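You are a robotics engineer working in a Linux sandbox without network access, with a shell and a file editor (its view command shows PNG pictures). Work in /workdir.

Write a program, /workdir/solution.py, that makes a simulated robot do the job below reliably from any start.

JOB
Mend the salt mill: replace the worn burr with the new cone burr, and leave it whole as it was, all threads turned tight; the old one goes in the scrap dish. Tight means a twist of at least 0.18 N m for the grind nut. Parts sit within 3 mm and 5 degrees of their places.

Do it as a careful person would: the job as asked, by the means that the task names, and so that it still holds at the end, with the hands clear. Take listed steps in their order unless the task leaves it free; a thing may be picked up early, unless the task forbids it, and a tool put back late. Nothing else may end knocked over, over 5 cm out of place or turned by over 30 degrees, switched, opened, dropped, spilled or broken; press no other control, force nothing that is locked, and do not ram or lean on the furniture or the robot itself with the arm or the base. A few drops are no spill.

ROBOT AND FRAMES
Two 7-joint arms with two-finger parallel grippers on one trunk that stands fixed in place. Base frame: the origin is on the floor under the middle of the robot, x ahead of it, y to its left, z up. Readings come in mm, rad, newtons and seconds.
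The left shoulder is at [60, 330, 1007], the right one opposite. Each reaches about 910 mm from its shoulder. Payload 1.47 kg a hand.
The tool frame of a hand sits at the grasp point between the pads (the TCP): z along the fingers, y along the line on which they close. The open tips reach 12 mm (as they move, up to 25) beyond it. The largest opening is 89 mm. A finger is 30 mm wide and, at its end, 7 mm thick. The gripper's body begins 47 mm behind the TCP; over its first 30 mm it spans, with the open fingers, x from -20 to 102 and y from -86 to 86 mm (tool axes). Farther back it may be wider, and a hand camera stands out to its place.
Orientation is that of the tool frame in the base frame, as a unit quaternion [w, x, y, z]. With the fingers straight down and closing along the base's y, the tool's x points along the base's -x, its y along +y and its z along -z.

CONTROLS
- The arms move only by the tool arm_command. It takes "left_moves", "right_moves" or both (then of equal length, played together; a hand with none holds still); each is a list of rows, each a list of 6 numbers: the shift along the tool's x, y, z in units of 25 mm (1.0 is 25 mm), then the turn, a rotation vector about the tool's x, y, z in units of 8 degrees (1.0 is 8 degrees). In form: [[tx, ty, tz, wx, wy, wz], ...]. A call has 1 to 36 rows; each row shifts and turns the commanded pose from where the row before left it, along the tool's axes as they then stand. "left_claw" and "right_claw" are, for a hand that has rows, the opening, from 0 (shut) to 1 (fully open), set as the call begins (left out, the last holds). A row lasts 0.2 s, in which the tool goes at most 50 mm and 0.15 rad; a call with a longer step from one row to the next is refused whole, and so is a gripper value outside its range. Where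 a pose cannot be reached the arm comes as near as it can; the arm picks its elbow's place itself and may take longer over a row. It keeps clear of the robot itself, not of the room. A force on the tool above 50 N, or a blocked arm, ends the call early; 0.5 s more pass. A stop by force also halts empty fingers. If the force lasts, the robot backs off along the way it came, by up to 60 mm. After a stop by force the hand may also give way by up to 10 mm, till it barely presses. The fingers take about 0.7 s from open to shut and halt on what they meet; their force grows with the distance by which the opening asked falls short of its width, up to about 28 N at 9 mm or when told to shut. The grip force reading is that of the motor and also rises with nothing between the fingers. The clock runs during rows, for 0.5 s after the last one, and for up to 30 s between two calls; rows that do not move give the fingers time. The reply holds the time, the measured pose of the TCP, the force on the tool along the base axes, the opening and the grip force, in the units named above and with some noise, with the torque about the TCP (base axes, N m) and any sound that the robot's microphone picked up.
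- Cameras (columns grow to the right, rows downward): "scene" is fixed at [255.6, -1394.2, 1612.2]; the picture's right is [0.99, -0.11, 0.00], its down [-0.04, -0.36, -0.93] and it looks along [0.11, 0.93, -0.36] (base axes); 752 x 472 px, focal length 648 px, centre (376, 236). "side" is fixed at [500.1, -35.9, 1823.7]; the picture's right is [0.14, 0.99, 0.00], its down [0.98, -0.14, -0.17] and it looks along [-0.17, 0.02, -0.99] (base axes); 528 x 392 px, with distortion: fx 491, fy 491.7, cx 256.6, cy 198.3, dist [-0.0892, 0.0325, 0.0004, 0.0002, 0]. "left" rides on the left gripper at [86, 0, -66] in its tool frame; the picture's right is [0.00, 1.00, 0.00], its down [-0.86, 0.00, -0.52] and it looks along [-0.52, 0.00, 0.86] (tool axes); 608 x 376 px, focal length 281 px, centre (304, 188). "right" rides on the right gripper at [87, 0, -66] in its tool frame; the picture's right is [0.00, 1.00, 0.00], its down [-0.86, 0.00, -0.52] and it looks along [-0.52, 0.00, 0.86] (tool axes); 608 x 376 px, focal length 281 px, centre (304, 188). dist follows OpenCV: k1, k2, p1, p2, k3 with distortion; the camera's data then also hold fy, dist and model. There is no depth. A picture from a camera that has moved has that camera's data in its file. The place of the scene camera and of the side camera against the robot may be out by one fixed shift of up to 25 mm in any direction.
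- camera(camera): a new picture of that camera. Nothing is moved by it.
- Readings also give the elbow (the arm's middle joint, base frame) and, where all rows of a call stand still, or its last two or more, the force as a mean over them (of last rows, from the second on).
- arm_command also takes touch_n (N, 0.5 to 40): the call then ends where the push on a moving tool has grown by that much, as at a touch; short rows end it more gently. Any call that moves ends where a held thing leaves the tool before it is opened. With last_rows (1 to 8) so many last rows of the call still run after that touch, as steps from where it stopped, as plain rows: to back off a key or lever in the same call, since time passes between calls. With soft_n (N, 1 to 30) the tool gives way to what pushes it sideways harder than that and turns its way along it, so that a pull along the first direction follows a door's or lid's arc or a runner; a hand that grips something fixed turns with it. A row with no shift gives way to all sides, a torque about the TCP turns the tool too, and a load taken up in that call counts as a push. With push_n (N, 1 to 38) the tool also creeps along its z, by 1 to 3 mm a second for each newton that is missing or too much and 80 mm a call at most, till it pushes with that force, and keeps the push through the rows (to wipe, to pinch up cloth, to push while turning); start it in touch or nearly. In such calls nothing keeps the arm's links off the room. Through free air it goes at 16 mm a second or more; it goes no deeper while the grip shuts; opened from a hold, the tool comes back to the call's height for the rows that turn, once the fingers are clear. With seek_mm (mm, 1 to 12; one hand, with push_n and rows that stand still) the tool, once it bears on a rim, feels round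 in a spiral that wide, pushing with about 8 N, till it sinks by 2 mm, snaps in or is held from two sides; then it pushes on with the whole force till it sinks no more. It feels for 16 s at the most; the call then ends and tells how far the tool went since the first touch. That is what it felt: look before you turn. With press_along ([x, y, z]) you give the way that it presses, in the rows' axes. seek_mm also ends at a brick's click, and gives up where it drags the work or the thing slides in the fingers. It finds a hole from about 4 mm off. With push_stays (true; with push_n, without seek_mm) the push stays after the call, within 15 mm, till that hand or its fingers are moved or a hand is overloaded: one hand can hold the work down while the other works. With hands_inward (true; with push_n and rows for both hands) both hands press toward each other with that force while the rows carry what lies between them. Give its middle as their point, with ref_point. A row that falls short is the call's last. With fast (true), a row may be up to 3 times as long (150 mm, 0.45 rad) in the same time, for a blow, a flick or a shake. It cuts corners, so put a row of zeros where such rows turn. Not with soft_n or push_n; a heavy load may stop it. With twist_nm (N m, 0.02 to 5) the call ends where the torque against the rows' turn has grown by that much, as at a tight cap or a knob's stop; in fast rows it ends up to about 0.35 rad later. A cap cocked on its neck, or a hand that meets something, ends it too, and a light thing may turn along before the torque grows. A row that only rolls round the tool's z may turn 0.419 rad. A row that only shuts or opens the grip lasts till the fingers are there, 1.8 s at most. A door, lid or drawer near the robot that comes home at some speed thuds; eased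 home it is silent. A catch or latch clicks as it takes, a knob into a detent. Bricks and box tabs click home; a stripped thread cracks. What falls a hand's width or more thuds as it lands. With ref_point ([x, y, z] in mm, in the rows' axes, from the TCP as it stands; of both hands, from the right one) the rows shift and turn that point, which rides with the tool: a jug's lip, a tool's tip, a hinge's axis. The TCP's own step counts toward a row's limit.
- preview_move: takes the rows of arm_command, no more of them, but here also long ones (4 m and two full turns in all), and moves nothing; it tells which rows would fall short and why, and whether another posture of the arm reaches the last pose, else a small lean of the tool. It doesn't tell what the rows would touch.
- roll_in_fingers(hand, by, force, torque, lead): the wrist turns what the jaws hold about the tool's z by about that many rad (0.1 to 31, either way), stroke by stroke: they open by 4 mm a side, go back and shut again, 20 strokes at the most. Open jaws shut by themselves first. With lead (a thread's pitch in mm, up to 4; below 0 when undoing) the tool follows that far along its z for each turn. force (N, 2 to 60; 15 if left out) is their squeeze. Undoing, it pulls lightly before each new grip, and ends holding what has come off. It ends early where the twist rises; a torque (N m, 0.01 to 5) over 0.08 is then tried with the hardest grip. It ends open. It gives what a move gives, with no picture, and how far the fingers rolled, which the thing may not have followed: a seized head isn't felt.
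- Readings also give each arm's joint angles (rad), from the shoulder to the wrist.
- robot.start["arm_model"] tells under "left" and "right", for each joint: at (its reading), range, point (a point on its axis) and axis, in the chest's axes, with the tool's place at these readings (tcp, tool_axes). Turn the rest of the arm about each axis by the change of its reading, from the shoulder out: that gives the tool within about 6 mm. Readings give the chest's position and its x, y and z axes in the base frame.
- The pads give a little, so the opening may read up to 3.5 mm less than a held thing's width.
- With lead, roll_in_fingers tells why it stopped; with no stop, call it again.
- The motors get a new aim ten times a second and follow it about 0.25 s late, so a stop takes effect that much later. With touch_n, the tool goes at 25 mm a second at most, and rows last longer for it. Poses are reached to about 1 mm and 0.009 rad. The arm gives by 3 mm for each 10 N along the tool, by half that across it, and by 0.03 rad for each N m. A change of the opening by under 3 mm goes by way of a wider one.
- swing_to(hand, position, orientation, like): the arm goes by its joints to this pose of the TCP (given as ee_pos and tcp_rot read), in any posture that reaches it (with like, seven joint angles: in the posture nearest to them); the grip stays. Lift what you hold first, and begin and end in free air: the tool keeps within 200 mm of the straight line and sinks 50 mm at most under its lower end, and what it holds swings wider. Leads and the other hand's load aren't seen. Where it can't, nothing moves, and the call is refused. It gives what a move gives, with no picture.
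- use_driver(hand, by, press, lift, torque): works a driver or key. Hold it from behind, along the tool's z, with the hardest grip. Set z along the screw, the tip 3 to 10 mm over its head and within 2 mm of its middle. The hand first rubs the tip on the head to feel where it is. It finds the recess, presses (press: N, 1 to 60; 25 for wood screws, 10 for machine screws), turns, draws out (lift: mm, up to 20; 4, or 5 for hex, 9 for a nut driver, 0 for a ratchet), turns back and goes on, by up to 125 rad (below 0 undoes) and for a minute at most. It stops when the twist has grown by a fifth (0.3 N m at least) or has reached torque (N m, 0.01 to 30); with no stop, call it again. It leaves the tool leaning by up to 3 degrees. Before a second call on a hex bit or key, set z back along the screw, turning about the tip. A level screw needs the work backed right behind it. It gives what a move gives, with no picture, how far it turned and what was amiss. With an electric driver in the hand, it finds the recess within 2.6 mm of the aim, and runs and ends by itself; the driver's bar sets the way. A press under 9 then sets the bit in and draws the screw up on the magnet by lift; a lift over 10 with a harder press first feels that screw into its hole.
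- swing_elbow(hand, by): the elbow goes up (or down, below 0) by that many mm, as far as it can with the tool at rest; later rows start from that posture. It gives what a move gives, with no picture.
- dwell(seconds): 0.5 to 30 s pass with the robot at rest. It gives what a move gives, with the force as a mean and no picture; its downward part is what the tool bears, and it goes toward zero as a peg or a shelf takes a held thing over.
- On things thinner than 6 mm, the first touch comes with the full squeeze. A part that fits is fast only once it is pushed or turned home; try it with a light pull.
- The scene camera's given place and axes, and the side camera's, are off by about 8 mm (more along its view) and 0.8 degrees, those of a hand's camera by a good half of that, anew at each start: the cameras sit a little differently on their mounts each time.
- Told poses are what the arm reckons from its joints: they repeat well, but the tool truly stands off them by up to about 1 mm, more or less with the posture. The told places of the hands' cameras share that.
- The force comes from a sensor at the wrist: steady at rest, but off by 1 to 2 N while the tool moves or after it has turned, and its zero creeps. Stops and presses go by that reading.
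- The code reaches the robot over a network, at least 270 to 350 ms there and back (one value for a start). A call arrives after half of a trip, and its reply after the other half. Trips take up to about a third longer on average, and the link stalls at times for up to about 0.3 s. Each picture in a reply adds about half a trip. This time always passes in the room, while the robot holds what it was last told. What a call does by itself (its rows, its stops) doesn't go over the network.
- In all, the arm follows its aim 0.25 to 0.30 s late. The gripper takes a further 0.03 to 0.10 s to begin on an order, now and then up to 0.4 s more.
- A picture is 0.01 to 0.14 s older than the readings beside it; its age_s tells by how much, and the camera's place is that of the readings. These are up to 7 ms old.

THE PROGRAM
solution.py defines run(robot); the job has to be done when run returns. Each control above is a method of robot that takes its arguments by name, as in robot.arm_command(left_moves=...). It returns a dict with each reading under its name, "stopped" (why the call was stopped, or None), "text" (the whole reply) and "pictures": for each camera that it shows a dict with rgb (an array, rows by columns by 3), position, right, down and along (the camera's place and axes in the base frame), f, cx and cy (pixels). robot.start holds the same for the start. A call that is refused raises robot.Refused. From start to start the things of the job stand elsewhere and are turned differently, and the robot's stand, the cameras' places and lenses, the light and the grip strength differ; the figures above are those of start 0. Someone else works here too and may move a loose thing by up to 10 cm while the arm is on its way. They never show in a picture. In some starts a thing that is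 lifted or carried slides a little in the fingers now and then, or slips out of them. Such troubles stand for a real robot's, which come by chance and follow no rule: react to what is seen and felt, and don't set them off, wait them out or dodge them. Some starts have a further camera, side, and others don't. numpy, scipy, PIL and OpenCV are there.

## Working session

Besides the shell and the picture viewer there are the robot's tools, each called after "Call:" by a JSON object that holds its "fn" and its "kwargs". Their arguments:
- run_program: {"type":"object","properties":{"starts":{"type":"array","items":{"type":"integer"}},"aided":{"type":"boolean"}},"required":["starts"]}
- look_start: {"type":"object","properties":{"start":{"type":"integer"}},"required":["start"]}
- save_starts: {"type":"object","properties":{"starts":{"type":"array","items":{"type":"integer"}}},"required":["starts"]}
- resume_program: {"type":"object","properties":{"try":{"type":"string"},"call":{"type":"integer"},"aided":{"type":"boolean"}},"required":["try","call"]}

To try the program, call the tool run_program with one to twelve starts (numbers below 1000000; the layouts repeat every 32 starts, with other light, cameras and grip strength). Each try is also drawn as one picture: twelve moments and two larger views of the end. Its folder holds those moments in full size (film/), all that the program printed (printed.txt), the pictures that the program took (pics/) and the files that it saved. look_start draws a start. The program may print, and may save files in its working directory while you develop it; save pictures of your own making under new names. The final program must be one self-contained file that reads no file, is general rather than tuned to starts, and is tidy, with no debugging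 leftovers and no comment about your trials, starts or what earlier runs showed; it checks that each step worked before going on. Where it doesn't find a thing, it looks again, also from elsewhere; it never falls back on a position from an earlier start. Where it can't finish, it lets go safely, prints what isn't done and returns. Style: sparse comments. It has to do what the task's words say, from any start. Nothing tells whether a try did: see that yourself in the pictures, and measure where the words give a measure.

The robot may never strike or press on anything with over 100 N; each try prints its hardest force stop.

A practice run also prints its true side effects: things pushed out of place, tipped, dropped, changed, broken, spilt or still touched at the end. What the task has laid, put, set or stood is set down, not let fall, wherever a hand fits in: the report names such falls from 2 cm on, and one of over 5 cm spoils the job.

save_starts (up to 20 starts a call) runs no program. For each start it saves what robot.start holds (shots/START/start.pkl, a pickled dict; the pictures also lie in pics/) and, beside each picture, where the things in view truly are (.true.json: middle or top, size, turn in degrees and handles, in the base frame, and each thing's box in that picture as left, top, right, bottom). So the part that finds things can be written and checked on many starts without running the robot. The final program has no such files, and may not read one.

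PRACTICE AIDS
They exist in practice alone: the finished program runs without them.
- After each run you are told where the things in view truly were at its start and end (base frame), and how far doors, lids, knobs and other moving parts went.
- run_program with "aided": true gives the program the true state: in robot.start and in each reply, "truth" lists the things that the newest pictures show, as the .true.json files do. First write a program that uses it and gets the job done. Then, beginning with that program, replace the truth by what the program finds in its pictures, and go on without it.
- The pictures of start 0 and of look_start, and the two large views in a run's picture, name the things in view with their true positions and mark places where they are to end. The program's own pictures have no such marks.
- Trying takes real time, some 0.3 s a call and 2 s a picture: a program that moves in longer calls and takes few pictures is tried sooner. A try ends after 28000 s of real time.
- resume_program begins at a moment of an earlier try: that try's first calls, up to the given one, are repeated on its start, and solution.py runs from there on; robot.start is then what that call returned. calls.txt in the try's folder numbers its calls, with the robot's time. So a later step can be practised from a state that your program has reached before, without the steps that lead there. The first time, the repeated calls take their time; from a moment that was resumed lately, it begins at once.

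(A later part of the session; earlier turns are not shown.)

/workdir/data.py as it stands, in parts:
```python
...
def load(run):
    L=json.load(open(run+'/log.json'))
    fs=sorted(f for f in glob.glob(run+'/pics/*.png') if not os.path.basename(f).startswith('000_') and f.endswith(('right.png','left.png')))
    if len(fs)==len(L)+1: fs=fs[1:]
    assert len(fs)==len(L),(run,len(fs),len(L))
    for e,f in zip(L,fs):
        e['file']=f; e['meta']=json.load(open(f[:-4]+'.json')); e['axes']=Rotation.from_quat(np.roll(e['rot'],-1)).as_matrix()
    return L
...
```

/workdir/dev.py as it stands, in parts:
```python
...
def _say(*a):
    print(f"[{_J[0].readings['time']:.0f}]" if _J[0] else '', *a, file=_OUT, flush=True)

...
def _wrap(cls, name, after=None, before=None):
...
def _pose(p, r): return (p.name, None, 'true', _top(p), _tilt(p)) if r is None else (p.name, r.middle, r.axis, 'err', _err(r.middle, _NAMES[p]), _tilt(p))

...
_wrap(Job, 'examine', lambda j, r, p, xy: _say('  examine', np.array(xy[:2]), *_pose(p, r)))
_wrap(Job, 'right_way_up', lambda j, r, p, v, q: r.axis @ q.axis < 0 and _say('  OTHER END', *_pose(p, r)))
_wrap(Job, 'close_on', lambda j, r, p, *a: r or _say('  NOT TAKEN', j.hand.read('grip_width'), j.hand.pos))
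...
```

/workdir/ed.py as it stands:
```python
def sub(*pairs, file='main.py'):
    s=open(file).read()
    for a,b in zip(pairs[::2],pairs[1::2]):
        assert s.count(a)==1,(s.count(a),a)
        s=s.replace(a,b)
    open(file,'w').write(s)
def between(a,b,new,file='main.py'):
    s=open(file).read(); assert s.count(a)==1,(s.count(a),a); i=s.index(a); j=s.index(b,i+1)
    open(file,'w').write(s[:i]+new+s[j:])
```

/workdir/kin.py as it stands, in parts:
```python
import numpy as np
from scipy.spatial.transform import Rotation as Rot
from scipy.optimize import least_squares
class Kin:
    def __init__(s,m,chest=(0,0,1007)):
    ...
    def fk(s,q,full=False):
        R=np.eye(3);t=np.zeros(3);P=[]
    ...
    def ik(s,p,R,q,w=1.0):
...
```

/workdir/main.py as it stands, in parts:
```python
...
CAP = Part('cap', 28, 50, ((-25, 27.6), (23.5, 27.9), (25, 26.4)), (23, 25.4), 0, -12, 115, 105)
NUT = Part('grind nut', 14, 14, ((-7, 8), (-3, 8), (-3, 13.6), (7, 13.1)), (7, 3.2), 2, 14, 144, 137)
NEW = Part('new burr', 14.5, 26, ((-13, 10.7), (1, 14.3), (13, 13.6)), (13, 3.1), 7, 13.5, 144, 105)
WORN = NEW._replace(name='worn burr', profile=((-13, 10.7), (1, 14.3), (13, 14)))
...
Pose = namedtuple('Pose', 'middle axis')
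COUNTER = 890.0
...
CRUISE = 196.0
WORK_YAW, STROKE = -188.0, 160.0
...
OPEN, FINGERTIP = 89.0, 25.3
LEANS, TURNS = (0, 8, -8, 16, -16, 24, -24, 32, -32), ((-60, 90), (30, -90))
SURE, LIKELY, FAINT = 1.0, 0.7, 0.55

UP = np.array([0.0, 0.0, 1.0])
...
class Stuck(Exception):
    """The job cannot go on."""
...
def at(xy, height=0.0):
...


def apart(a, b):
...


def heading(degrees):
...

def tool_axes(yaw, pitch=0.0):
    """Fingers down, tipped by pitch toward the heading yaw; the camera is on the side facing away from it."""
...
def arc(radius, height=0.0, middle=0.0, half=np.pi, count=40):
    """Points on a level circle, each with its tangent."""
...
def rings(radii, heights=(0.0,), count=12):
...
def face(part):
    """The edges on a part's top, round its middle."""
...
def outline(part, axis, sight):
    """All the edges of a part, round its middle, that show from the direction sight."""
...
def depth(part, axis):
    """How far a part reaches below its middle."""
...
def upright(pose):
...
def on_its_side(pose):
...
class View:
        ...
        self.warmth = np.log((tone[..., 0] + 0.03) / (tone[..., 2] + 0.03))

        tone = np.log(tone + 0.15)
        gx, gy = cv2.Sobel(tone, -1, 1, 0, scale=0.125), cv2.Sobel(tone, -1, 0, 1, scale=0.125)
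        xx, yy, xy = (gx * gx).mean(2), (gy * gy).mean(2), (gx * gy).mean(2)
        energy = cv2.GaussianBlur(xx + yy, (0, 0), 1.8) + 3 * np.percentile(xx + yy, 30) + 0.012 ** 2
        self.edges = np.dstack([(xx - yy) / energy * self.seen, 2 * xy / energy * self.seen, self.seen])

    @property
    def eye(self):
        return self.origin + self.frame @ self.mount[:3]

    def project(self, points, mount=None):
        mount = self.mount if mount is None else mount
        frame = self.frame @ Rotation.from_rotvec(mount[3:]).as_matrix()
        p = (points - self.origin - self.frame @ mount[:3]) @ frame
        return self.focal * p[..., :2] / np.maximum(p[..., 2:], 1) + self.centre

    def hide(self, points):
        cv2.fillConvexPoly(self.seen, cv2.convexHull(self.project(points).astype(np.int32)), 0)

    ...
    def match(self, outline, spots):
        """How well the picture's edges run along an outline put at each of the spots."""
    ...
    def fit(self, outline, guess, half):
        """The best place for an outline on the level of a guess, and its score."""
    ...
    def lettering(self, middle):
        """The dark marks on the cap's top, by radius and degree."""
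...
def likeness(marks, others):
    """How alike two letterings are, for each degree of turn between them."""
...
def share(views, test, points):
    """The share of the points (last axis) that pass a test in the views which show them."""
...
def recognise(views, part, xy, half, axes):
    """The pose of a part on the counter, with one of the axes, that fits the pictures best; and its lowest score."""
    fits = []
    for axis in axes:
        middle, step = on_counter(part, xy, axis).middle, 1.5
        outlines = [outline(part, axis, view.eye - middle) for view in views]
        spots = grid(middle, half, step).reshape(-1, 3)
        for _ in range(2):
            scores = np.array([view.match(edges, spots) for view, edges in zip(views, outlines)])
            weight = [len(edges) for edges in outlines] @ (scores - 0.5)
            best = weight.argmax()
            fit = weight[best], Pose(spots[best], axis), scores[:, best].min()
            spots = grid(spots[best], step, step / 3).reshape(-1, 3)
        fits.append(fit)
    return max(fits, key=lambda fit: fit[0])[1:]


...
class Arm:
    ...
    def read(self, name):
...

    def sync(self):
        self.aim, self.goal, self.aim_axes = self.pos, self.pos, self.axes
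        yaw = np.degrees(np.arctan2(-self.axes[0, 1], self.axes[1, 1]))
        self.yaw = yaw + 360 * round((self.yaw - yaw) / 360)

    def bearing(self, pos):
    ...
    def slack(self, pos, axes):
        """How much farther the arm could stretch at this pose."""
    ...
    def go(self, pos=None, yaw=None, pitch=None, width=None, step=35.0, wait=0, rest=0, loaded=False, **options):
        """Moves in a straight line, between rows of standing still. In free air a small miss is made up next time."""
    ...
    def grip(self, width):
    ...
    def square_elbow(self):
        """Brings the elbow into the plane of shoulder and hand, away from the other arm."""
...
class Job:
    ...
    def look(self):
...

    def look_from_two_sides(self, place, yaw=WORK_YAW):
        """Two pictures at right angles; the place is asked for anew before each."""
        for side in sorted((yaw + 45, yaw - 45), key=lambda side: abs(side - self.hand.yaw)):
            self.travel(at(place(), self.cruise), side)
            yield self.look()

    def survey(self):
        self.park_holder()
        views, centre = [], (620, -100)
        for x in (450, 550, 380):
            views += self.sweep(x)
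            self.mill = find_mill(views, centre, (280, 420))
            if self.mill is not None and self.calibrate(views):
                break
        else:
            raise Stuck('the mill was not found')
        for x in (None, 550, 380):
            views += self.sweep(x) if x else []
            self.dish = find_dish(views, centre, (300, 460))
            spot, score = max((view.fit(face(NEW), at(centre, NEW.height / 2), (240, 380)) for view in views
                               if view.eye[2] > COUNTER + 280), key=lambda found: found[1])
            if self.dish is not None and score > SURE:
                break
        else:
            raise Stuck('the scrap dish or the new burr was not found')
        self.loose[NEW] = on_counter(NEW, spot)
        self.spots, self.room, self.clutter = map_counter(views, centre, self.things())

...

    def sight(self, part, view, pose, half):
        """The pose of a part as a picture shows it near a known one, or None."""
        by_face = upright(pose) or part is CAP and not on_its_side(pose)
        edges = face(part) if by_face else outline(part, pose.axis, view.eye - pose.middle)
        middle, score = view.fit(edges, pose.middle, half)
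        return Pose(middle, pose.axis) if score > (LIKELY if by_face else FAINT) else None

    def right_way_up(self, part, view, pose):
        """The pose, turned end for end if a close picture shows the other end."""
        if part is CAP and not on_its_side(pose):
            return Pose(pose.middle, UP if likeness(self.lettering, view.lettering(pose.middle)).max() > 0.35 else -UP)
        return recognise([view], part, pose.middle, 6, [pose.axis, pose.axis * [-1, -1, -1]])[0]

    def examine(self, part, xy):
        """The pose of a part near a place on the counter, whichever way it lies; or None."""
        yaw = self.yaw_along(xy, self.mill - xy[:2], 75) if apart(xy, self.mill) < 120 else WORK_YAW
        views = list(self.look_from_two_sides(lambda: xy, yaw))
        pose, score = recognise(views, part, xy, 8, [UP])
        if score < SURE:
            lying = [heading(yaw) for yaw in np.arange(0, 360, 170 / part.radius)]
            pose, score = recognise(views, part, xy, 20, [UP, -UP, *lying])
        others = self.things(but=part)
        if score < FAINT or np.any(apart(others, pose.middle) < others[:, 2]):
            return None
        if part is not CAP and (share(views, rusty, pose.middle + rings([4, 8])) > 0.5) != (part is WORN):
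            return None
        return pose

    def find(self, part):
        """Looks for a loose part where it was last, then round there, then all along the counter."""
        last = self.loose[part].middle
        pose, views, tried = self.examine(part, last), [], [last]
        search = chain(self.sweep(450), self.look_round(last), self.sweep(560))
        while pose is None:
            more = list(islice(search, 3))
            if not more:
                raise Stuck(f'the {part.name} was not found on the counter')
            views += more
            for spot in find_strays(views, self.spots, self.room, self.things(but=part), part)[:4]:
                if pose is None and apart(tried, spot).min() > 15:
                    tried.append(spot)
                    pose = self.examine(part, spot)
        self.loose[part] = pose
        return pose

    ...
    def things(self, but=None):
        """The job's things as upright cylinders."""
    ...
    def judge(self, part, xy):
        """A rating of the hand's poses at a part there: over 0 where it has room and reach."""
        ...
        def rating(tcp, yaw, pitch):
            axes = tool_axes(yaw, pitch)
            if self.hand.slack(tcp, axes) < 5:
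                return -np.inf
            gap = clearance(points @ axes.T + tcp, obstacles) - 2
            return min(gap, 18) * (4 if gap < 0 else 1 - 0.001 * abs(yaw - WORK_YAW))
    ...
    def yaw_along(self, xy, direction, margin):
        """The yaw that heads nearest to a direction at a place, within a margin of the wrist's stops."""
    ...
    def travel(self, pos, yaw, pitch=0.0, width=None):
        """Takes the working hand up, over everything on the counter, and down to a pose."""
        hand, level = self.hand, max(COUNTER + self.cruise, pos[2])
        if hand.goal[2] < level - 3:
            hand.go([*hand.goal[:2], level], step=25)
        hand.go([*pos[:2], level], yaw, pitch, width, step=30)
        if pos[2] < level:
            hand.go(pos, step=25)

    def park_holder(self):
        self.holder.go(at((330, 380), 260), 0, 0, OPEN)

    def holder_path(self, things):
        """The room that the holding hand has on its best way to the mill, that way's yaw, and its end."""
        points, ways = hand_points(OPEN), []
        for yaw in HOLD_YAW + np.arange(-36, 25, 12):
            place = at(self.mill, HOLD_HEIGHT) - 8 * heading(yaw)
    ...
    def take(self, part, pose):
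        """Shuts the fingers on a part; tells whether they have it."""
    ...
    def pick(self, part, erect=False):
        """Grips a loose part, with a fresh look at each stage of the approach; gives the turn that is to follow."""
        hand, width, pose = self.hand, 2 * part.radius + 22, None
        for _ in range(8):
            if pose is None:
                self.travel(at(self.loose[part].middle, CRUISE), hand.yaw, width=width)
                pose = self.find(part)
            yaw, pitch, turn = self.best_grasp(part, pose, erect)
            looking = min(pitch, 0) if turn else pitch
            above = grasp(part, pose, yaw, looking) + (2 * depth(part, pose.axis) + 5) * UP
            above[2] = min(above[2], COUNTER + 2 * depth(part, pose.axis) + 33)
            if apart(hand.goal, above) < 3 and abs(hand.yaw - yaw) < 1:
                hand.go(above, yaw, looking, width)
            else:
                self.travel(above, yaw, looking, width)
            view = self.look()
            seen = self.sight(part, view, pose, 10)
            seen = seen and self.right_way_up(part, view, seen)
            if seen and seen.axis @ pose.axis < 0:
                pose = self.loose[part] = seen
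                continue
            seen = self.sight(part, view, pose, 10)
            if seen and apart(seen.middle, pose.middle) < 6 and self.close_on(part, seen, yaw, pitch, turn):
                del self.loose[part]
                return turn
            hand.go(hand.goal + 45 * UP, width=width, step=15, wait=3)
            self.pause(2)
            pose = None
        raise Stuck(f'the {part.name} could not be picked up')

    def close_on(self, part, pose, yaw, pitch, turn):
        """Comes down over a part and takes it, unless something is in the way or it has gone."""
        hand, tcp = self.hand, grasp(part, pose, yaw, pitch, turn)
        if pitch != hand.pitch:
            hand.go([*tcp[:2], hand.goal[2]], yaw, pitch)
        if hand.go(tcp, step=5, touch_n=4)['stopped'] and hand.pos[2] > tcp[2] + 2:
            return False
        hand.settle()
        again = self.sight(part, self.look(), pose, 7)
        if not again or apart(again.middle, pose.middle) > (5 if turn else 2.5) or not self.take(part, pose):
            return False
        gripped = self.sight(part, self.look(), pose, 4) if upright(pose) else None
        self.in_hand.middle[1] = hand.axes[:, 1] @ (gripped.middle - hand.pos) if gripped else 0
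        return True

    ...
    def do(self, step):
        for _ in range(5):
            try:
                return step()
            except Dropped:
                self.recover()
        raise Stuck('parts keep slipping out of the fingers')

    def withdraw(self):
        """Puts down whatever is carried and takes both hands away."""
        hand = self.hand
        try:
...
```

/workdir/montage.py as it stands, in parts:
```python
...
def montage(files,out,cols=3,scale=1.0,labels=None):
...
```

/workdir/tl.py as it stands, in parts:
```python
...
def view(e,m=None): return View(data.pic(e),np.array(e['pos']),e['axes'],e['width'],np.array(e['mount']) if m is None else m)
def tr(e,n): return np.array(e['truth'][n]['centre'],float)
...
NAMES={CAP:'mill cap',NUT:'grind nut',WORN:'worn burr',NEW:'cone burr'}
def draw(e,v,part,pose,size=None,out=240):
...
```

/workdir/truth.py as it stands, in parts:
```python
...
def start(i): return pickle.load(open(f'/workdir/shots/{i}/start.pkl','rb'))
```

```bash
cd /workdir && cat > t18.py <<'E'
from tl import *
from kin import Kin
st=pickle.load(open('shots/0/start.pkl','rb')); K=Kin(st['arm_model']['right'],st['chest position'])
print(K.lo,K.hi); print(K.fk(K.q0,True)[2])
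sh=K.pt[0]
for d in (350,420,500,580):
  for pitch,rel in ((-32,180),(-60,180),(-60,140),(-60,125),(-60,110),(-60,90),(-60,60),(-60,270),(-60,235),(30,180),(30,0+30)):
    out=[]
    for h in (25,196):
        pos=np.array([sh[0]+d,sh[1],890+h]); yaw=-rel
        q=np.array([-0.1,.25,.1,1.35,0,1.55,-np.radians(yaw)-np.pi])
        for p in np.linspace(0,pitch,7): q,e=K.ik(pos,tool_axes(yaw,p),q)
        out.append(f'{np.round(q,1)} {e:.0f}')
    print(d,pitch,rel,*out)
E
python t18.py
cat > t19.py <<'E'
from tl import *
L=data.load('runs/033_start26')
for e in L:
    if 699<e['time']<760 and 'close_on' in e['tag'] or 440<e['time']<500 and 'close_on' in e['tag']:
        part=NEW if e['time']>600 else CAP
        v=view(e); c=tr(e,NAMES[part]); ax=heading(222 if part is NEW else 26)
        m,s=v.fit(outline(part,ax,v.eye-c),c,7); print(e['time'],e['tag'],m-c,s, v.eye-c)
E
python t19.py
```

```text
[-3.05 -2.02 -3.05 -0.05 -3.05 -1.66 -3.05] [3.05 2.06 3.05 3.16 3.05 3.11 3.05]
[[  59.9 -329.9 1007.1]
 [  59.9 -329.9 1007.1]
 [  23.5 -446.1 1273.6]
 [  60.1 -413.7 1292.7]
 [ 289.7 -232.7 1487.3]
 [ 289.7 -232.7 1487.3]
 [ 346.8 -182.  1390.6]]
350 -32 180 [-0.  -0.7  0.1  3.   0.1  0.2 -0.1] 0 [-0.1 -0.9  0.1  2.6  0.1  0.9 -0.1] 0
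350 -60 180 [ 1.7 -1.4 -1.4  3.1  0.7 -1.6 -1.3] 0 [-0.  -1.2  0.   3.   0.1  0.2 -0.1] 0
350 -60 140 [ 0.6 -0.9 -1.   3.   0.8  0.2 -1.9] 0 [ 0.1 -1.  -0.4  2.8  0.7  0.7 -1.3] 0
350 -60 125 [ 0.3 -0.5 -0.8  2.8  1.1  0.8 -2.2] 0 [ 0.1 -0.8 -0.5  2.6  0.8  1.1 -1.6] 0
350 -60 110 [ 0.  -0.2 -0.6  2.6  1.   1.2 -2.4] 0 [ 0.  -0.5 -0.5  2.4  0.8  1.4 -1.9] 0
350 -60 90 [-0.2  0.1 -0.4  2.3  0.9  1.5 -2.5] 0 [-0.1 -0.2 -0.4  2.1  0.8  1.8 -2.2] 0
350 -60 60 [-0.3  0.3 -0.1  2.   0.6  1.8 -2.7] 0 [-0.2  0.1 -0.2  1.7  0.6  2.1 -2.5] 0
350 -60 270 [-0.   0.1  0.6  2.3 -0.9  1.5  2.6] 0 [-0.1 -0.2  0.6  2.1 -0.8  1.7  2.1] 0
350 -60 235 [-0.6 -0.7  1.1  2.8 -0.8  0.6  2. ] 0 [-0.2 -0.9  0.6  2.6 -0.6  1.   1.5] 0
350 30 180 [-0.1  0.1  0.1  2.1 -0.   1.5  0. ] 0 [-0.1  0.   0.1  1.7 -0.   2.   0. ] 0
350 30 30 [-0.2 -0.7  0.4  2.9 -0.2  0.4 -2.3] 0 [-0.1 -0.8  0.2  2.5 -0.2  1.  -2.5] 0
420 -32 180 [-0.  -0.4  0.1  2.8  0.1  0.1 -0.1] 0 [-0.1 -0.6  0.1  2.5  0.1  0.7 -0.1] 0
420 -60 180 [ 0.  -0.  -0.   3.   0.  -0.9 -0. ] 0 [-0.  -0.8  0.   2.9  0.1 -0.  -0.1] 0
420 -60 140 [ 0.1 -0.3 -0.4  2.7  1.6  0.7 -2.3] 0 [ 0.2 -0.7 -0.4  2.6  1.   0.7 -1.6] 0
420 -60 125 [-0.1 -0.1 -0.4  2.6  1.3  1.  -2.4] 0 [ 0.  -0.5 -0.4  2.4  1.   1.1 -1.8] 0
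420 -60 110 [-0.2  0.  -0.2  2.4  1.1  1.3 -2.4] 0 [-0.1 -0.2 -0.3  2.2  1.   1.4 -2. ] 0
420 -60 90 [-0.4  0.2 -0.1  2.1  0.9  1.5 -2.5] 0 [-0.3  0.  -0.2  1.9  0.9  1.8 -2.2] 0
420 -60 60 [-0.4  0.5  0.   1.7  0.6  1.8 -2.6] 0 [-0.3  0.4 -0.   1.5  0.7  2.2 -2.4] 0
420 -60 270 [ 0.2  0.2  0.3  2.1 -0.9  1.5  2.5] 0 [ 0.1  0.   0.4  1.9 -0.9  1.8  2.2] 0
420 -60 235 [-0.2 -0.1  0.6  2.6 -1.3  1.   2.3] 0 [-0.2 -0.5  0.6  2.4 -0.9  1.   1.7] 0
420 30 180 [-0.1  0.3  0.1  1.8 -0.   1.6  0. ] 0 [-0.1  0.3  0.1  1.3 -0.   2.1  0. ] 0
420 30 30 [-0.3 -0.3  0.3  2.7 -0.5  0.4 -2.1] 0 [-0.1 -0.5  0.2  2.4 -0.2  0.9 -2.4] 0
500 -32 180 [-0.1 -0.1  0.1  2.5  0.   0.1 -0. ] 0 [-0.1 -0.3  0.1  2.2  0.   0.7 -0. ] 0
500 -60 180 [-0.   0.2  0.   2.8  0.  -0.8 -0. ] 0 [ 0.  -0.4  0.   2.7  0.1 -0.2 -0.1] 0
500 -60 140 [-0.2  0.  -0.   2.5  1.7  0.8 -2.3] 0 [-0.  -0.3 -0.2  2.3  1.2  0.8 -1.7] 0
500 -60 125 [-0.4  0.1  0.   2.3  1.4  1.  -2.3] 0 [-0.2 -0.2 -0.2  2.2  1.1  1.1 -1.8] 0
500 -60 110 [-0.5  0.2  0.1  2.1  1.2  1.2 -2.3] 0 [-0.3  0.  -0.1  2.   1.1  1.4 -2. ] 0
500 -60 90 [-0.5  0.4  0.1  1.8  0.9  1.5 -2.3] 0 [-0.4  0.3 -0.   1.6  0.9  1.8 -2.1] 0
500 -60 60 [-0.4  0.8  0.2  1.3  0.6  1.9 -2.4] 0 [-0.4  0.7  0.2  1.   0.7  2.2 -2.1] 0
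500 -60 270 [ 0.3  0.4  0.1  1.8 -0.9  1.5  2.4] 0 [ 0.2  0.3  0.2  1.6 -1.   1.8  2.1] 0
500 -60 235 [ 0.2  0.1  0.2  2.3 -1.4  1.   2.3] 0 [-0.  -0.2  0.4  2.2 -1.1  1.1  1.8] 0
500 30 180 [-0.1  0.6  0.1  1.3 -0.   1.7  0. ] 0 [-0.   0.8  0.1  0.5 -0.1  2.4  0. ] 0
500 30 30 [-0.1 -0.   0.1  2.4 -0.7  0.4 -2. ] 0 [-0.1 -0.3  0.2  2.1 -0.3  0.9 -2.4] 0
580 -32 180 [-0.1  0.2  0.1  2.3 -0.1  0.2  0. ] 0 [-0.1 -0.1  0.1  2.   0.   0.7 -0. ] 0
580 -60 180 [ 0.   0.3 -0.   2.5 -0.  -0.7  0. ] 0 [ 0.  -0.1  0.   2.4  0.  -0.2 -0. ] 0
580 -60 140 [-0.5  0.2  0.3  2.2  1.6  0.7 -2.3] 0 [-0.2 -0.   0.   2.1  1.3  0.8 -1.7] 0
580 -60 125 [-0.6  0.3  0.3  2.   1.3  0.9 -2.2] 0 [-0.4  0.1  0.1  1.9  1.2  1.1 -1.8] 0
580 -60 110 [-0.6  0.5  0.3  1.8  1.1  1.1 -2.2] 0 [-0.5  0.3  0.1  1.7  1.   1.4 -1.9] 0
580 -60 90 [-0.6  0.7  0.3  1.5  0.8  1.4 -2.2] 0 [-0.5  0.5  0.2  1.3  0.9  1.7 -1.9] 0
580 -60 60 [-0.5  1.4  0.8  0.4  0.1  2.1 -2. ] 4 [-0.5  1.2  1.2  0.4 -0.   2.2 -1.7] 27
580 -60 270 [ 0.5  0.7 -0.1  1.5 -0.9  1.5  2.2] 0 [ 0.4  0.5 -0.   1.2 -0.9  1.8  1.9] 0
580 -60 235 [ 0.4  0.3 -0.1  2.  -1.4  1.   2.2] 0 [ 0.2  0.1  0.1  1.9 -1.2  1.1  1.8] 0
580 30 180 [-0.   1.1  0.   0.4 -0.   2.1  0. ] 6 [-0.   0.9  0.   0.4 -0.   2.2  0. ] 48
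580 30 30 [ 0.1  0.2 -0.   2.1 -0.6  0.5 -2.1] 0 [-0.   0.   0.1  1.8 -0.4  0.9 -2.3] 0
458.1 <module>/spoil/close_on [-0.74 -0.82  0.  ] 0.5345640201061232 [92.61 49.54 22.61]
497.4 erect/pick/close_on [-1.19  0.96  0.  ] 0.5161941663434796 [93.41 48.97 21.49]
715.2 erect/pick/close_on [-3.44  0.53  0.  ] 0.5078913801875478 [-27.98 -20.   113.2 ]
745.8 erect/pick/close_on [-3.63  0.65  0.  ] 0.6149993279803629 [-28.29 -19.84 113.19]
```

```bash
cd /workdir && python - <<'E'
from ed import *
between("def outline(part, axis, sight):","def depth(part, axis):",'''def outline(part, axis, eye):
    """All the edges of a part that show from the place eye, both taken from the part's middle."""
    (levels, radii), (end, bore) = np.transpose(part.profile), part.bore
    front = eye - (eye @ axis) * axis
    away = np.linalg.norm(front)
    frame = np.array([front / away, np.cross(axis, front) / away, axis])
    circles = [*part.profile, (levels[0], bore), (end, bore)]
    edges = [arc(radius, level, count=int(16 + 2 * radius)) for level, radius in circles]
    for level in np.arange(levels[0] + 1, levels[-1], 1.8 * np.linalg.norm(eye) / away):
        radius = np.interp(level, levels, radii)
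        angle = np.arccos(min(radius / away, 1))
        edges += [[radius * np.cos(angle), radius * np.sin(side * angle), level, 0, 0, 1] for side in (1, -1)]
    edges = np.vstack(edges)
    sight = frame @ eye - edges[:, None, :3]
    rays = edges[:, None, :3] + np.arange(1, 75, 0.5)[:, None] * sight / np.linalg.norm(sight, axis=2, keepdims=True)
    radius, level = apart(rays, (0, 0)), rays[..., 2]
    solid = (radius < np.interp(level, levels, radii, 0, 0) - 0.15) & ((radius > bore + 0.15) | (level > end))
    return (edges[~solid.any(1)].reshape(-1, 3) @ frame).reshape(-1, 6)


''')
E
python t19.py; cat > t20.py <<'E'
from tl import *
L=data.load('runs/033_start26'); ims=[];lab=[]
for part,t0,t1,yaw in ((NUT,360,440,-36),):
  for e in L:
    if t0<e['time']<t1 and NAMES[part] in e['truth'] and apart(e['pos'],tr(e,NAMES[part]))<130:
        v=view(e); c=tr(e,NAMES[part])
        pose,s=recognise([v],part,c,5,[heading(y) for y in range(0,360,6)])
        im=cv2.imread(e['file']); p=v.project(pose.middle); size=int(3.6*part.radius*v.focal/np.linalg.norm(v.eye-pose.middle))+6
        ims+= [draw(e,v,part,pose),cv2.resize(cv2.getRectSubPix(im,(size,size),tuple(map(float,p))),(240,240),interpolation=cv2.INTER_CUBIC)]; lab+=[f"{e['time']:.0f} {s:.2f} {np.degrees(np.arctan2(pose.axis[1],pose.axis[0])):.0f} d{np.linalg.norm(v.eye-c):.0f}",'']
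montage(ims[:18],'v/a.png',6,1,lab)
E
python t20.py
```

```text
458.1 <module>/spoil/close_on [-0.69 -0.81  0.  ] 0.746595992159223 [92.61 49.54 22.61]
497.4 erect/pick/close_on [-0.17  0.07  0.  ] 0.7561641783182946 [93.41 48.97 21.49]
715.2 erect/pick/close_on [-3.48  0.57  0.  ] 0.5658225918213348 [-27.98 -20.   113.2 ]
745.8 erect/pick/close_on [-3.59  0.61  0.  ] 0.6715062538684659 [-28.29 -19.84 113.19]
```

View /workdir/v/a.png

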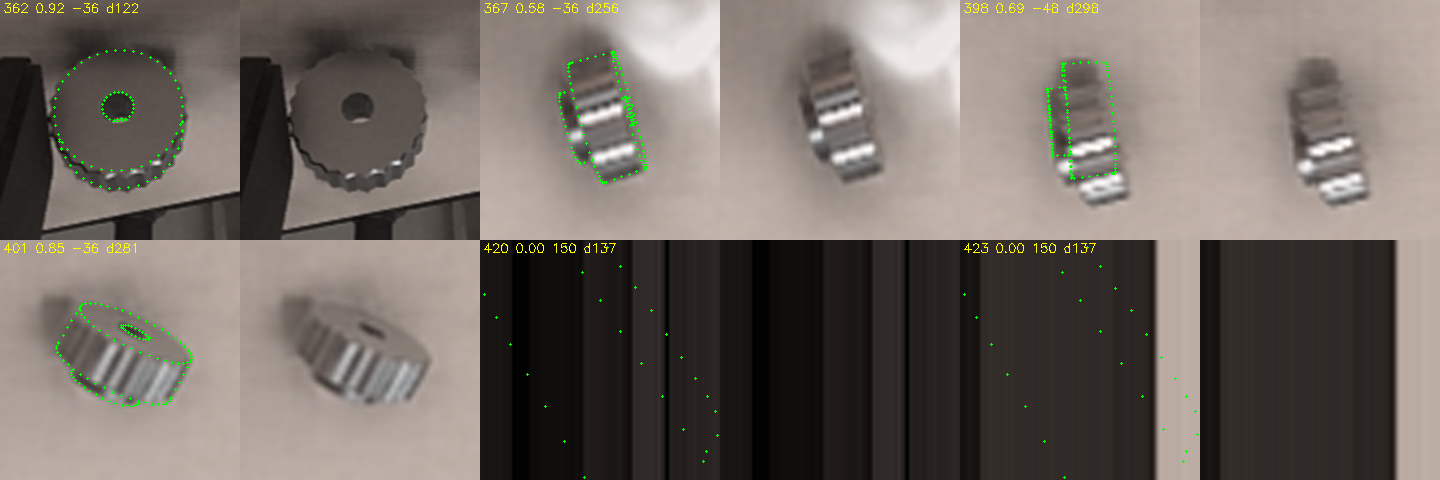

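```bash
cd /workdir && python - <<'E'
from ed import *
sub("""        edges += [[radius * np.cos(angle), radius * np.sin(side * angle), level, 0, 0, 1] for side in (1, -1)]
""","""        knurled = part is NUT and radius > 10
        edges += [[radius * np.cos(a), radius * np.sin(a), level, 0, 0, 1]
                  for a in np.linspace(-angle, angle, 8 if knurled else 2)]
""")
E
python t20.py; cat > t21.py <<'E'
from tl import *
import glob
# scores of recognise on the logged two-sided views of parts, and of other things as decoys
for run in ('033_start26','030_start16','032_start16'):
  try: L=data.load('runs/'+run)
  except Exception as x: print(run,x); continue
  E=[e for e in L if 'examine' in e['tag']]
  for a,b in zip(E[::2],E[1::2]):
    V=[view(a),view(b)]
    for part in (NUT,):
      if NAMES[part] not in b['truth']: continue
      t=b['truth'][NAMES[part]]; c=np.array(t['centre'],float)
      if apart(a['pos'],c)>150 or apart(b['pos'],c)>150: continue
      lying=[heading(y) for y in np.arange(0,360,170/part.radius)]
      pose,s=recognise(V,part,c+[5,5,0],20,[UP,-UP,*lying]); print(run,round(a['time']),part.name,t['tilt'],t['yaw'],pose.middle-c,pose.axis,round(s,2),'decoy',round(recognise(V,part,c+[0,45,0],20,[UP,-UP,*lying])[1],2))
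E
time python t21.py
```

```text
033_start26 313 grind nut 0 -42.0 [-1.  -0.5  0. ] [0. 0. 1.] 0.71 decoy 0.17
033_start26 326 grind nut 0 -42.0 [-1.  -0.5  0. ] [0. 0. 1.] 0.7 decoy 0.07
033_start26 362 grind nut 90 -126.0 [-1.5  0.5 -0.4] [ 0.85 -0.53  0.  ] 0.36 decoy 0.18
033_start26 398 grind nut 90 -126.0 [-3.   0.  -0.4] [ 0.85 -0.53  0.  ] 0.25 decoy 0.24
033_start26 440 grind nut 90 -126.0 [ 0.   1.5 -0.4] [ 0.72 -0.7   0.  ] 0.44 decoy 0.09
033_start26 465 grind nut 90 -126.0 [-0.5 -0.5 -0.4] [ 0.85 -0.53  0.  ] 0.32 decoy 0.09
033_start26 508 grind nut 90 -126.0 [-1.   0.  -0.4] [ 0.85 -0.53  0.  ] 0.21 decoy 0.1
033_start26 561 grind nut 90 -126.0 [-1.   0.  -0.4] [ 0.85 -0.53  0.  ] 0.25 decoy 0.14
032_start16 355 grind nut 0 -161.0 [0.  0.5 0. ] [0. 0. 1.] 0.79 decoy 0.04
032_start16 367 grind nut 0 -161.0 [0.5 0.5 0. ] [0. 0. 1.] 0.95 decoy 0.11
032_start16 398 grind nut 90 -80.0 [ 0.   7.5 -7. ] [0. 0. 1.] 0.03 decoy 0.01
032_start16 447 grind nut 90 100.0 [ 1.   0.5 -0.4] [0.98 0.21 0.  ] 0.47 decoy 0.24
032_start16 479 grind nut 90 100.0 [ 0.5  1.  -0.4] [0.98 0.21 0.  ] 0.48 decoy 0.24
032_start16 511 grind nut 90 100.0 [ 1.   0.5 -0.4] [0.98 0.21 0.  ] 0.47 decoy 0.27
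032_start16 531 grind nut 90 100.0 [ 0.5  0.5 -0.4] [0.98 0.21 0.  ] 0.49 decoy 0.22
032_start16 552 grind nut 90 100.0 [ 0.5  0.5 -0.4] [0.98 0.21 0.  ] 0.4 decoy 0.11
032_start16 633 grind nut 90 100.0 [ 0.   0.5 -0.4] [0.98 0.21 0.  ] 0.64 decoy 0.23
032_start16 640 grind nut 90 100.0 [ 0.5  0.  -0.4] [0.98 0.21 0.  ] 0.67 decoy 0.09
real	1m6.091s
user	1m7.079s
sys	0m0.970s
```

View /workdir/v/a.png

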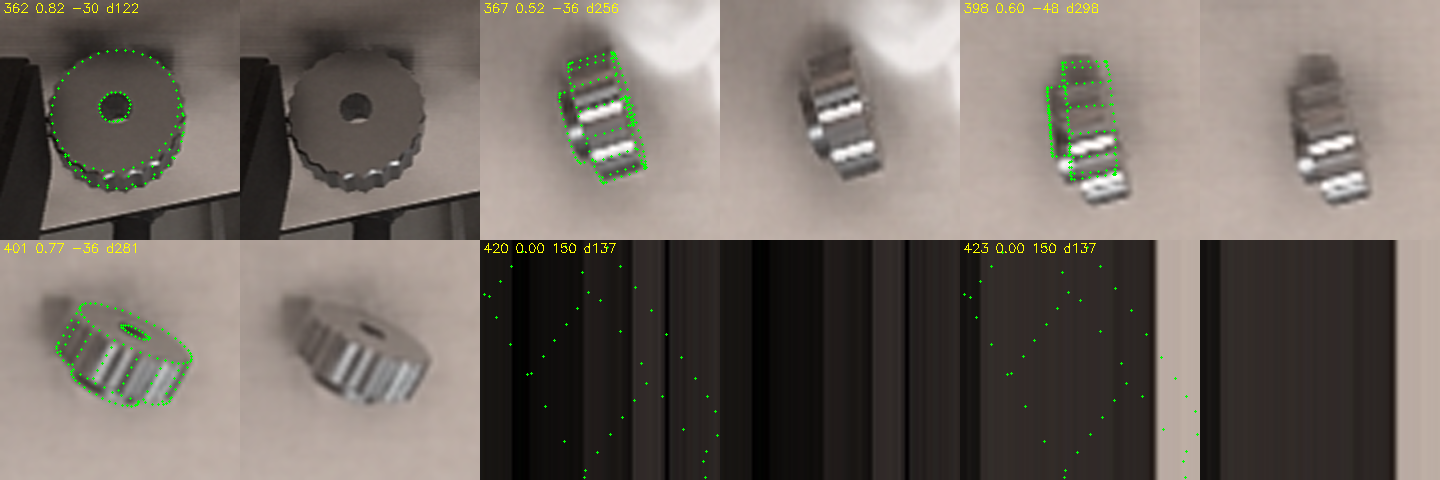

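```bash
cd /workdir && python - <<'E'
from ed import *
sub("""        knurled = part is NUT and radius > 10
        edges += [[radius * np.cos(a), radius * np.sin(a), level, 0, 0, 1]
                  for a in np.linspace(-angle, angle, 8 if knurled else 2)]
""","""        edges += [[radius * np.cos(angle), side * radius * np.sin(angle), level, 0, 0, 1] for side in (1, -1)]
""")
E
cat > t21.py <<'E'
from tl import *
ims=[];lab=[]
for run in ('033_start26','032_start16'):
  L=data.load('runs/'+run)
  E=[e for e in L if 'examine' in e['tag']]
  for a,b in zip(E[::2],E[1::2]):
    V=[view(a),view(b)]
    for part in (NUT,):
      if NAMES[part] not in b['truth']: continue
      t=b['truth'][NAMES[part]]; c=np.array(t['centre'],float)
      if apart(a['pos'],c)>150 or apart(b['pos'],c)>150: continue
      lying=[heading(y) for y in np.arange(0,360,170/part.radius)]
      pose,s=recognise(V,part,c+[5,5,0],20,[UP,-UP,*lying]); S=[v.match(outline(part,pose.axis,v.eye-pose.middle),pose.middle[None])[0] for v in V]
      print(run,round(a['time']),part.name,t['tilt'],t['yaw'],pose.middle-c,pose.axis,np.array(S),'off',round(apart(a['pos'],c)))
      if round(a['time']) in (440,508,447,552,633,313):
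        for e,v,s in zip((a,b),V,S): ims.append(draw(e,v,part,pose)); lab.append(f"{e['time']:.0f} {s:.2f}")
montage(ims,'v/a.png',6,1,lab)
E
time python t21.py
```

```text
033_start26 313 grind nut 0 -42.0 [-1.  -0.5  0. ] [0. 0. 1.] [1.42 0.93] off 100
033_start26 326 grind nut 0 -42.0 [-1.  -0.5  0. ] [0. 0. 1.] [1.09 0.84] off 1
033_start26 362 grind nut 90 -126.0 [-1.5  0.5 -0.4] [ 0.85 -0.53  0.  ] [0.68 0.42] off 16
033_start26 398 grind nut 90 -126.0 [-3.5 -1.  -0.4] [ 0.85 -0.53  0.  ] [0.16 0.8 ] off 91
033_start26 440 grind nut 90 -126.0 [ 4.5  5.  -0.4] [ 0.85 -0.53  0.  ] [0.58 0.34] off 92
033_start26 465 grind nut 90 -126.0 [ 4.5  5.  -0.4] [ 0.85 -0.53  0.  ] [0.55 0.34] off 87
033_start26 508 grind nut 90 -126.0 [ 4.5  5.  -0.4] [ 0.85 -0.53  0.  ] [0.59 0.35] off 87
033_start26 561 grind nut 90 -126.0 [ 4.5  5.  -0.4] [ 0.85 -0.53  0.  ] [0.55 0.35] off 86
032_start16 355 grind nut 0 -161.0 [0.  0.5 0. ] [0. 0. 1.] [1.03 1.34] off 100
032_start16 367 grind nut 0 -161.0 [0.5 0.5 0. ] [0. 0. 1.] [1.46 1.06] off 0
032_start16 398 grind nut 90 -80.0 [ 0.   7.5 -7. ] [0. 0. 1.] [0.04 0.55] off 129
032_start16 447 grind nut 90 100.0 [ 1.   0.5 -0.4] [0.98 0.21 0.  ] [0.69 0.46] off 96
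032_start16 479 grind nut 90 100.0 [ 0.5  0.5 -0.4] [0.98 0.21 0.  ] [0.58 0.51] off 96
032_start16 511 grind nut 90 100.0 [ 1.   0.5 -0.4] [0.98 0.21 0.  ] [0.68 0.45] off 96
032_start16 531 grind nut 90 100.0 [ 0.5  0.5 -0.4] [0.98 0.21 0.  ] [0.57 0.48] off 95
032_start16 552 grind nut 90 100.0 [ 0.5  1.  -0.4] [0.98 0.21 0.  ] [0.68 0.43] off 2
032_start16 633 grind nut 90 100.0 [ 0.   0.  -0.4] [0.98 0.21 0.  ] [1.12 0.73] off 110
032_start16 640 grind nut 90 100.0 [ 0.5  0.  -0.4] [0.98 0.21 0.  ] [0.68 0.98] off 74
real	0m27.507s
user	0m27.756s
sys	0m0.358s
```

View /workdir/v/a.png

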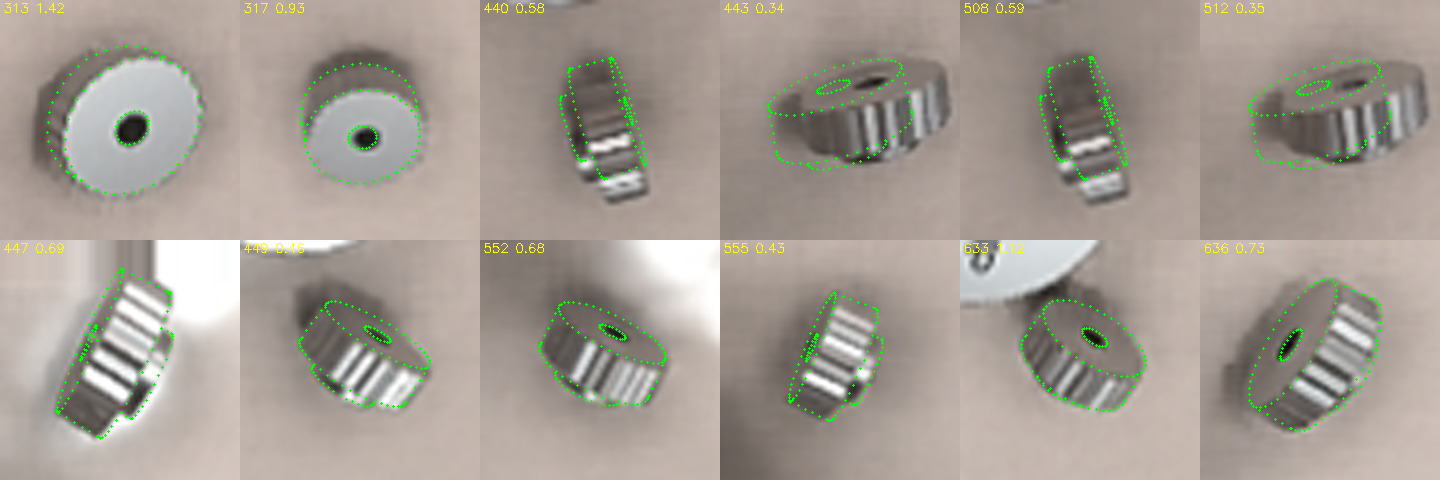

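```bash
cd /workdir && python - <<'E'
from ed import *
sub("fits the pictures best; and its lowest score.","fits the pictures best; and its score.",
"scores[:, best].min()","scores[:, best].mean()",
"SURE, LIKELY, FAINT = 1.0, 0.7, 0.55","SURE, LIKELY, FAINT, TRACE = 1.0, 0.7, 0.55, 0.35")
between("    def look_from_two_sides(","    def survey(self):",'''    def look_from_two_sides(self, place, yaw=WORK_YAW, height=None):
        """Two pictures at right angles; the place is asked for anew before each."""
        for side in sorted((yaw + 45, yaw - 45), key=lambda side: abs(side - self.hand.yaw)):
            self.travel(at(place(), height or self.cruise), side)
            yield self.look()

    def look_closely(self, part, pose, yaw):
        """Two pictures of a part from as low as there is room for, both aslant to its axis."""
        if on_its_side(pose):
            yaw += (np.degrees(np.arctan2(pose.axis[1], pose.axis[0])) - yaw + 45) % 90 - 45
        rating, heights = self.judge(part, pose.middle), np.arange(2 * part.radius + 50, CRUISE, 20)
        roomy = (h for h in heights if min(rating(at(pose.middle, h), yaw + side, 0) for side in (45, -45)) > 0)
        self.hand.grip(2 * part.radius + 22)
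        return list(self.look_from_two_sides(lambda: pose.middle, yaw, next(roomy, CRUISE)))

''')
between("    def sight(self, part, view, pose, half):","    def find(self, part):",'''    def sight(self, part, view, pose, half):
        """The pose of a part as a picture shows it near a known one, or None."""
        if upright(pose) or part is CAP and not on_its_side(pose):
            middle, score = view.fit(face(part), pose.middle, half)
            return Pose(middle, pose.axis) if score > LIKELY else None
        return pose if view.fit(outline(part, pose.axis, view.eye - pose.middle), pose.middle, 4)[1] > TRACE else None

    def shows_other_end(self, part, view, pose):
        """Whether a close picture shows a standing part the other way up than was thought."""
        if on_its_side(pose):
            return False
        if part is CAP:
            return upright(pose) != (likeness(self.lettering, view.lettering(pose.middle)).max() > 0.35)
        return upright(pose) and not upright(recognise([view], part, pose.middle, 6, [UP, -UP])[0])

    def examine(self, part, xy):
        """The pose of a part near a place on the counter, whichever way it lies; or None."""
        yaw = self.yaw_along(xy, self.mill - xy[:2], 110) if apart(xy, self.mill) < 120 else WORK_YAW
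        axes = [UP, -UP, *map(heading, np.arange(0, 360, 170 / part.radius))]
        views = list(self.look_from_two_sides(lambda: xy, yaw))
        pose, score = recognise(views, part, xy, 8, [UP])
        if score < SURE:
            pose, score = recognise(views, part, xy, 20, axes)
        if score > TRACE and not (upright(pose) and score > LIKELY):
            views = self.look_closely(part, pose, yaw)
            pose, score = recognise(views, part, pose.middle, 10, axes)
        others = self.things(but=part)
        if score < FAINT or np.any(apart(others, pose.middle) < np.minimum(others[:, 2] + 5, 55)):
            return None
        if part is not CAP and (share(views, rusty, pose.middle + rings([4, 8])) > 0.5) != (part is WORN):
            return None
        return pose

''')
sub("""            if self.hand.slack(tcp, axes) < 5:
                return -np.inf
""","""            slack, outward = self.hand.slack(tcp, axes), axes[:, 2] @ heading(self.hand.bearing(tcp))
            # A bent arm whose tool points far outward has a straight wrist, where its joints flip over.
            if slack < 5 or slack > 60 and outward > 0.45:
                return -np.inf
""",
"""        if hand.goal[2] < level - 3:
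            hand.go([*hand.goal[:2], level], step=25)
        hand.go([*pos[:2], level], yaw, pitch, width, step=30)
        if pos[2] < level:
            hand.go(pos, step=25)
""","""        if hand.goal[2] < level - 3:
            hand.go([*hand.goal[:2], level], step=25)
            if hand.pos[2] < COUNTER + CRUISE - 25:
                raise Stuck('the right arm does not come up')
        hand.go([*pos[:2], level], yaw, pitch, width, step=30)
        if not hand.arrived:
            hand.square_elbow()
            hand.go([*pos[:2], level], yaw, pitch, step=30)
        if pos[2] < level:
            if not hand.arrived:
                raise Stuck('a place is out of reach')
            hand.go(pos, step=25)
""",
"""    def sync(self):""","""    @property
    def arrived(self):
        return np.linalg.norm(self.pos - self.goal) < 10

    def sync(self):""",
"""            seen = self.sight(part, view, pose, 10)
            seen = seen and self.right_way_up(part, view, seen)
            if seen and seen.axis @ pose.axis < 0:
                pose = self.loose[part] = seen
                continue
            seen = self.sight(part, view, pose, 10)
            if seen and apart""","""            seen = self.sight(part, view, pose, 10)
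            if seen and self.shows_other_end(part, view, seen):
                pose = self.loose[part] = Pose(pose.middle, -pose.axis)
                continue
            if seen and apart""",
"""        again = self.sight(part, self.look(), pose, 7)
        if not again or apart(again.middle, pose.middle) > (5 if turn else 2.5) or not self.take(part, pose):
            return False
""","""        again = self.sight(part, self.look(), pose, 7) if upright(pose) else pose
        if not again or apart(again.middle, pose.middle) > 2.5 or not self.take(part, pose):
            return False
""",
"""        except Dropped:
            pass
        hand.load = None
""","""        except Dropped:
            pass
        except Stuck:
            hand.load = None
            hand.go(at(hand.goal, FINGERTIP), step=5, touch_n=2)
        hand.load = None
""")
sub("""_wrap(Job, 'right_way_up', lambda j, r, p, v, q: r.axis @ q.axis < 0 and _say('  OTHER END', *_pose(p, r)))""",
"""_wrap(Job, 'shows_other_end', lambda j, r, p, v, q: r and _say('  OTHER END', *_pose(p, q)))
_rec = recognise
def recognise(views, part, xy, half, axes):
    r = _rec(views, part, xy, half, axes)
    if len(axes) > 2: _say('    recognise', round(views[0].eye[2] - 890), round(r[1], 2), *_pose(part, r[0]))
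    return r
_wrap(Arm, 'square_elbow', lambda a, r: _say('  elbow', a.read('joint angles')))""",file='dev.py')
E
awk 'length>120{print FILENAME": "FNR}' main.py; cat main.py dev.py > solution.py; python -c "import ast;ast.parse(open('solution.py').read())"
```

```text
main.py: 137
main.py: 724
main.py: 763
main.py: 941
```

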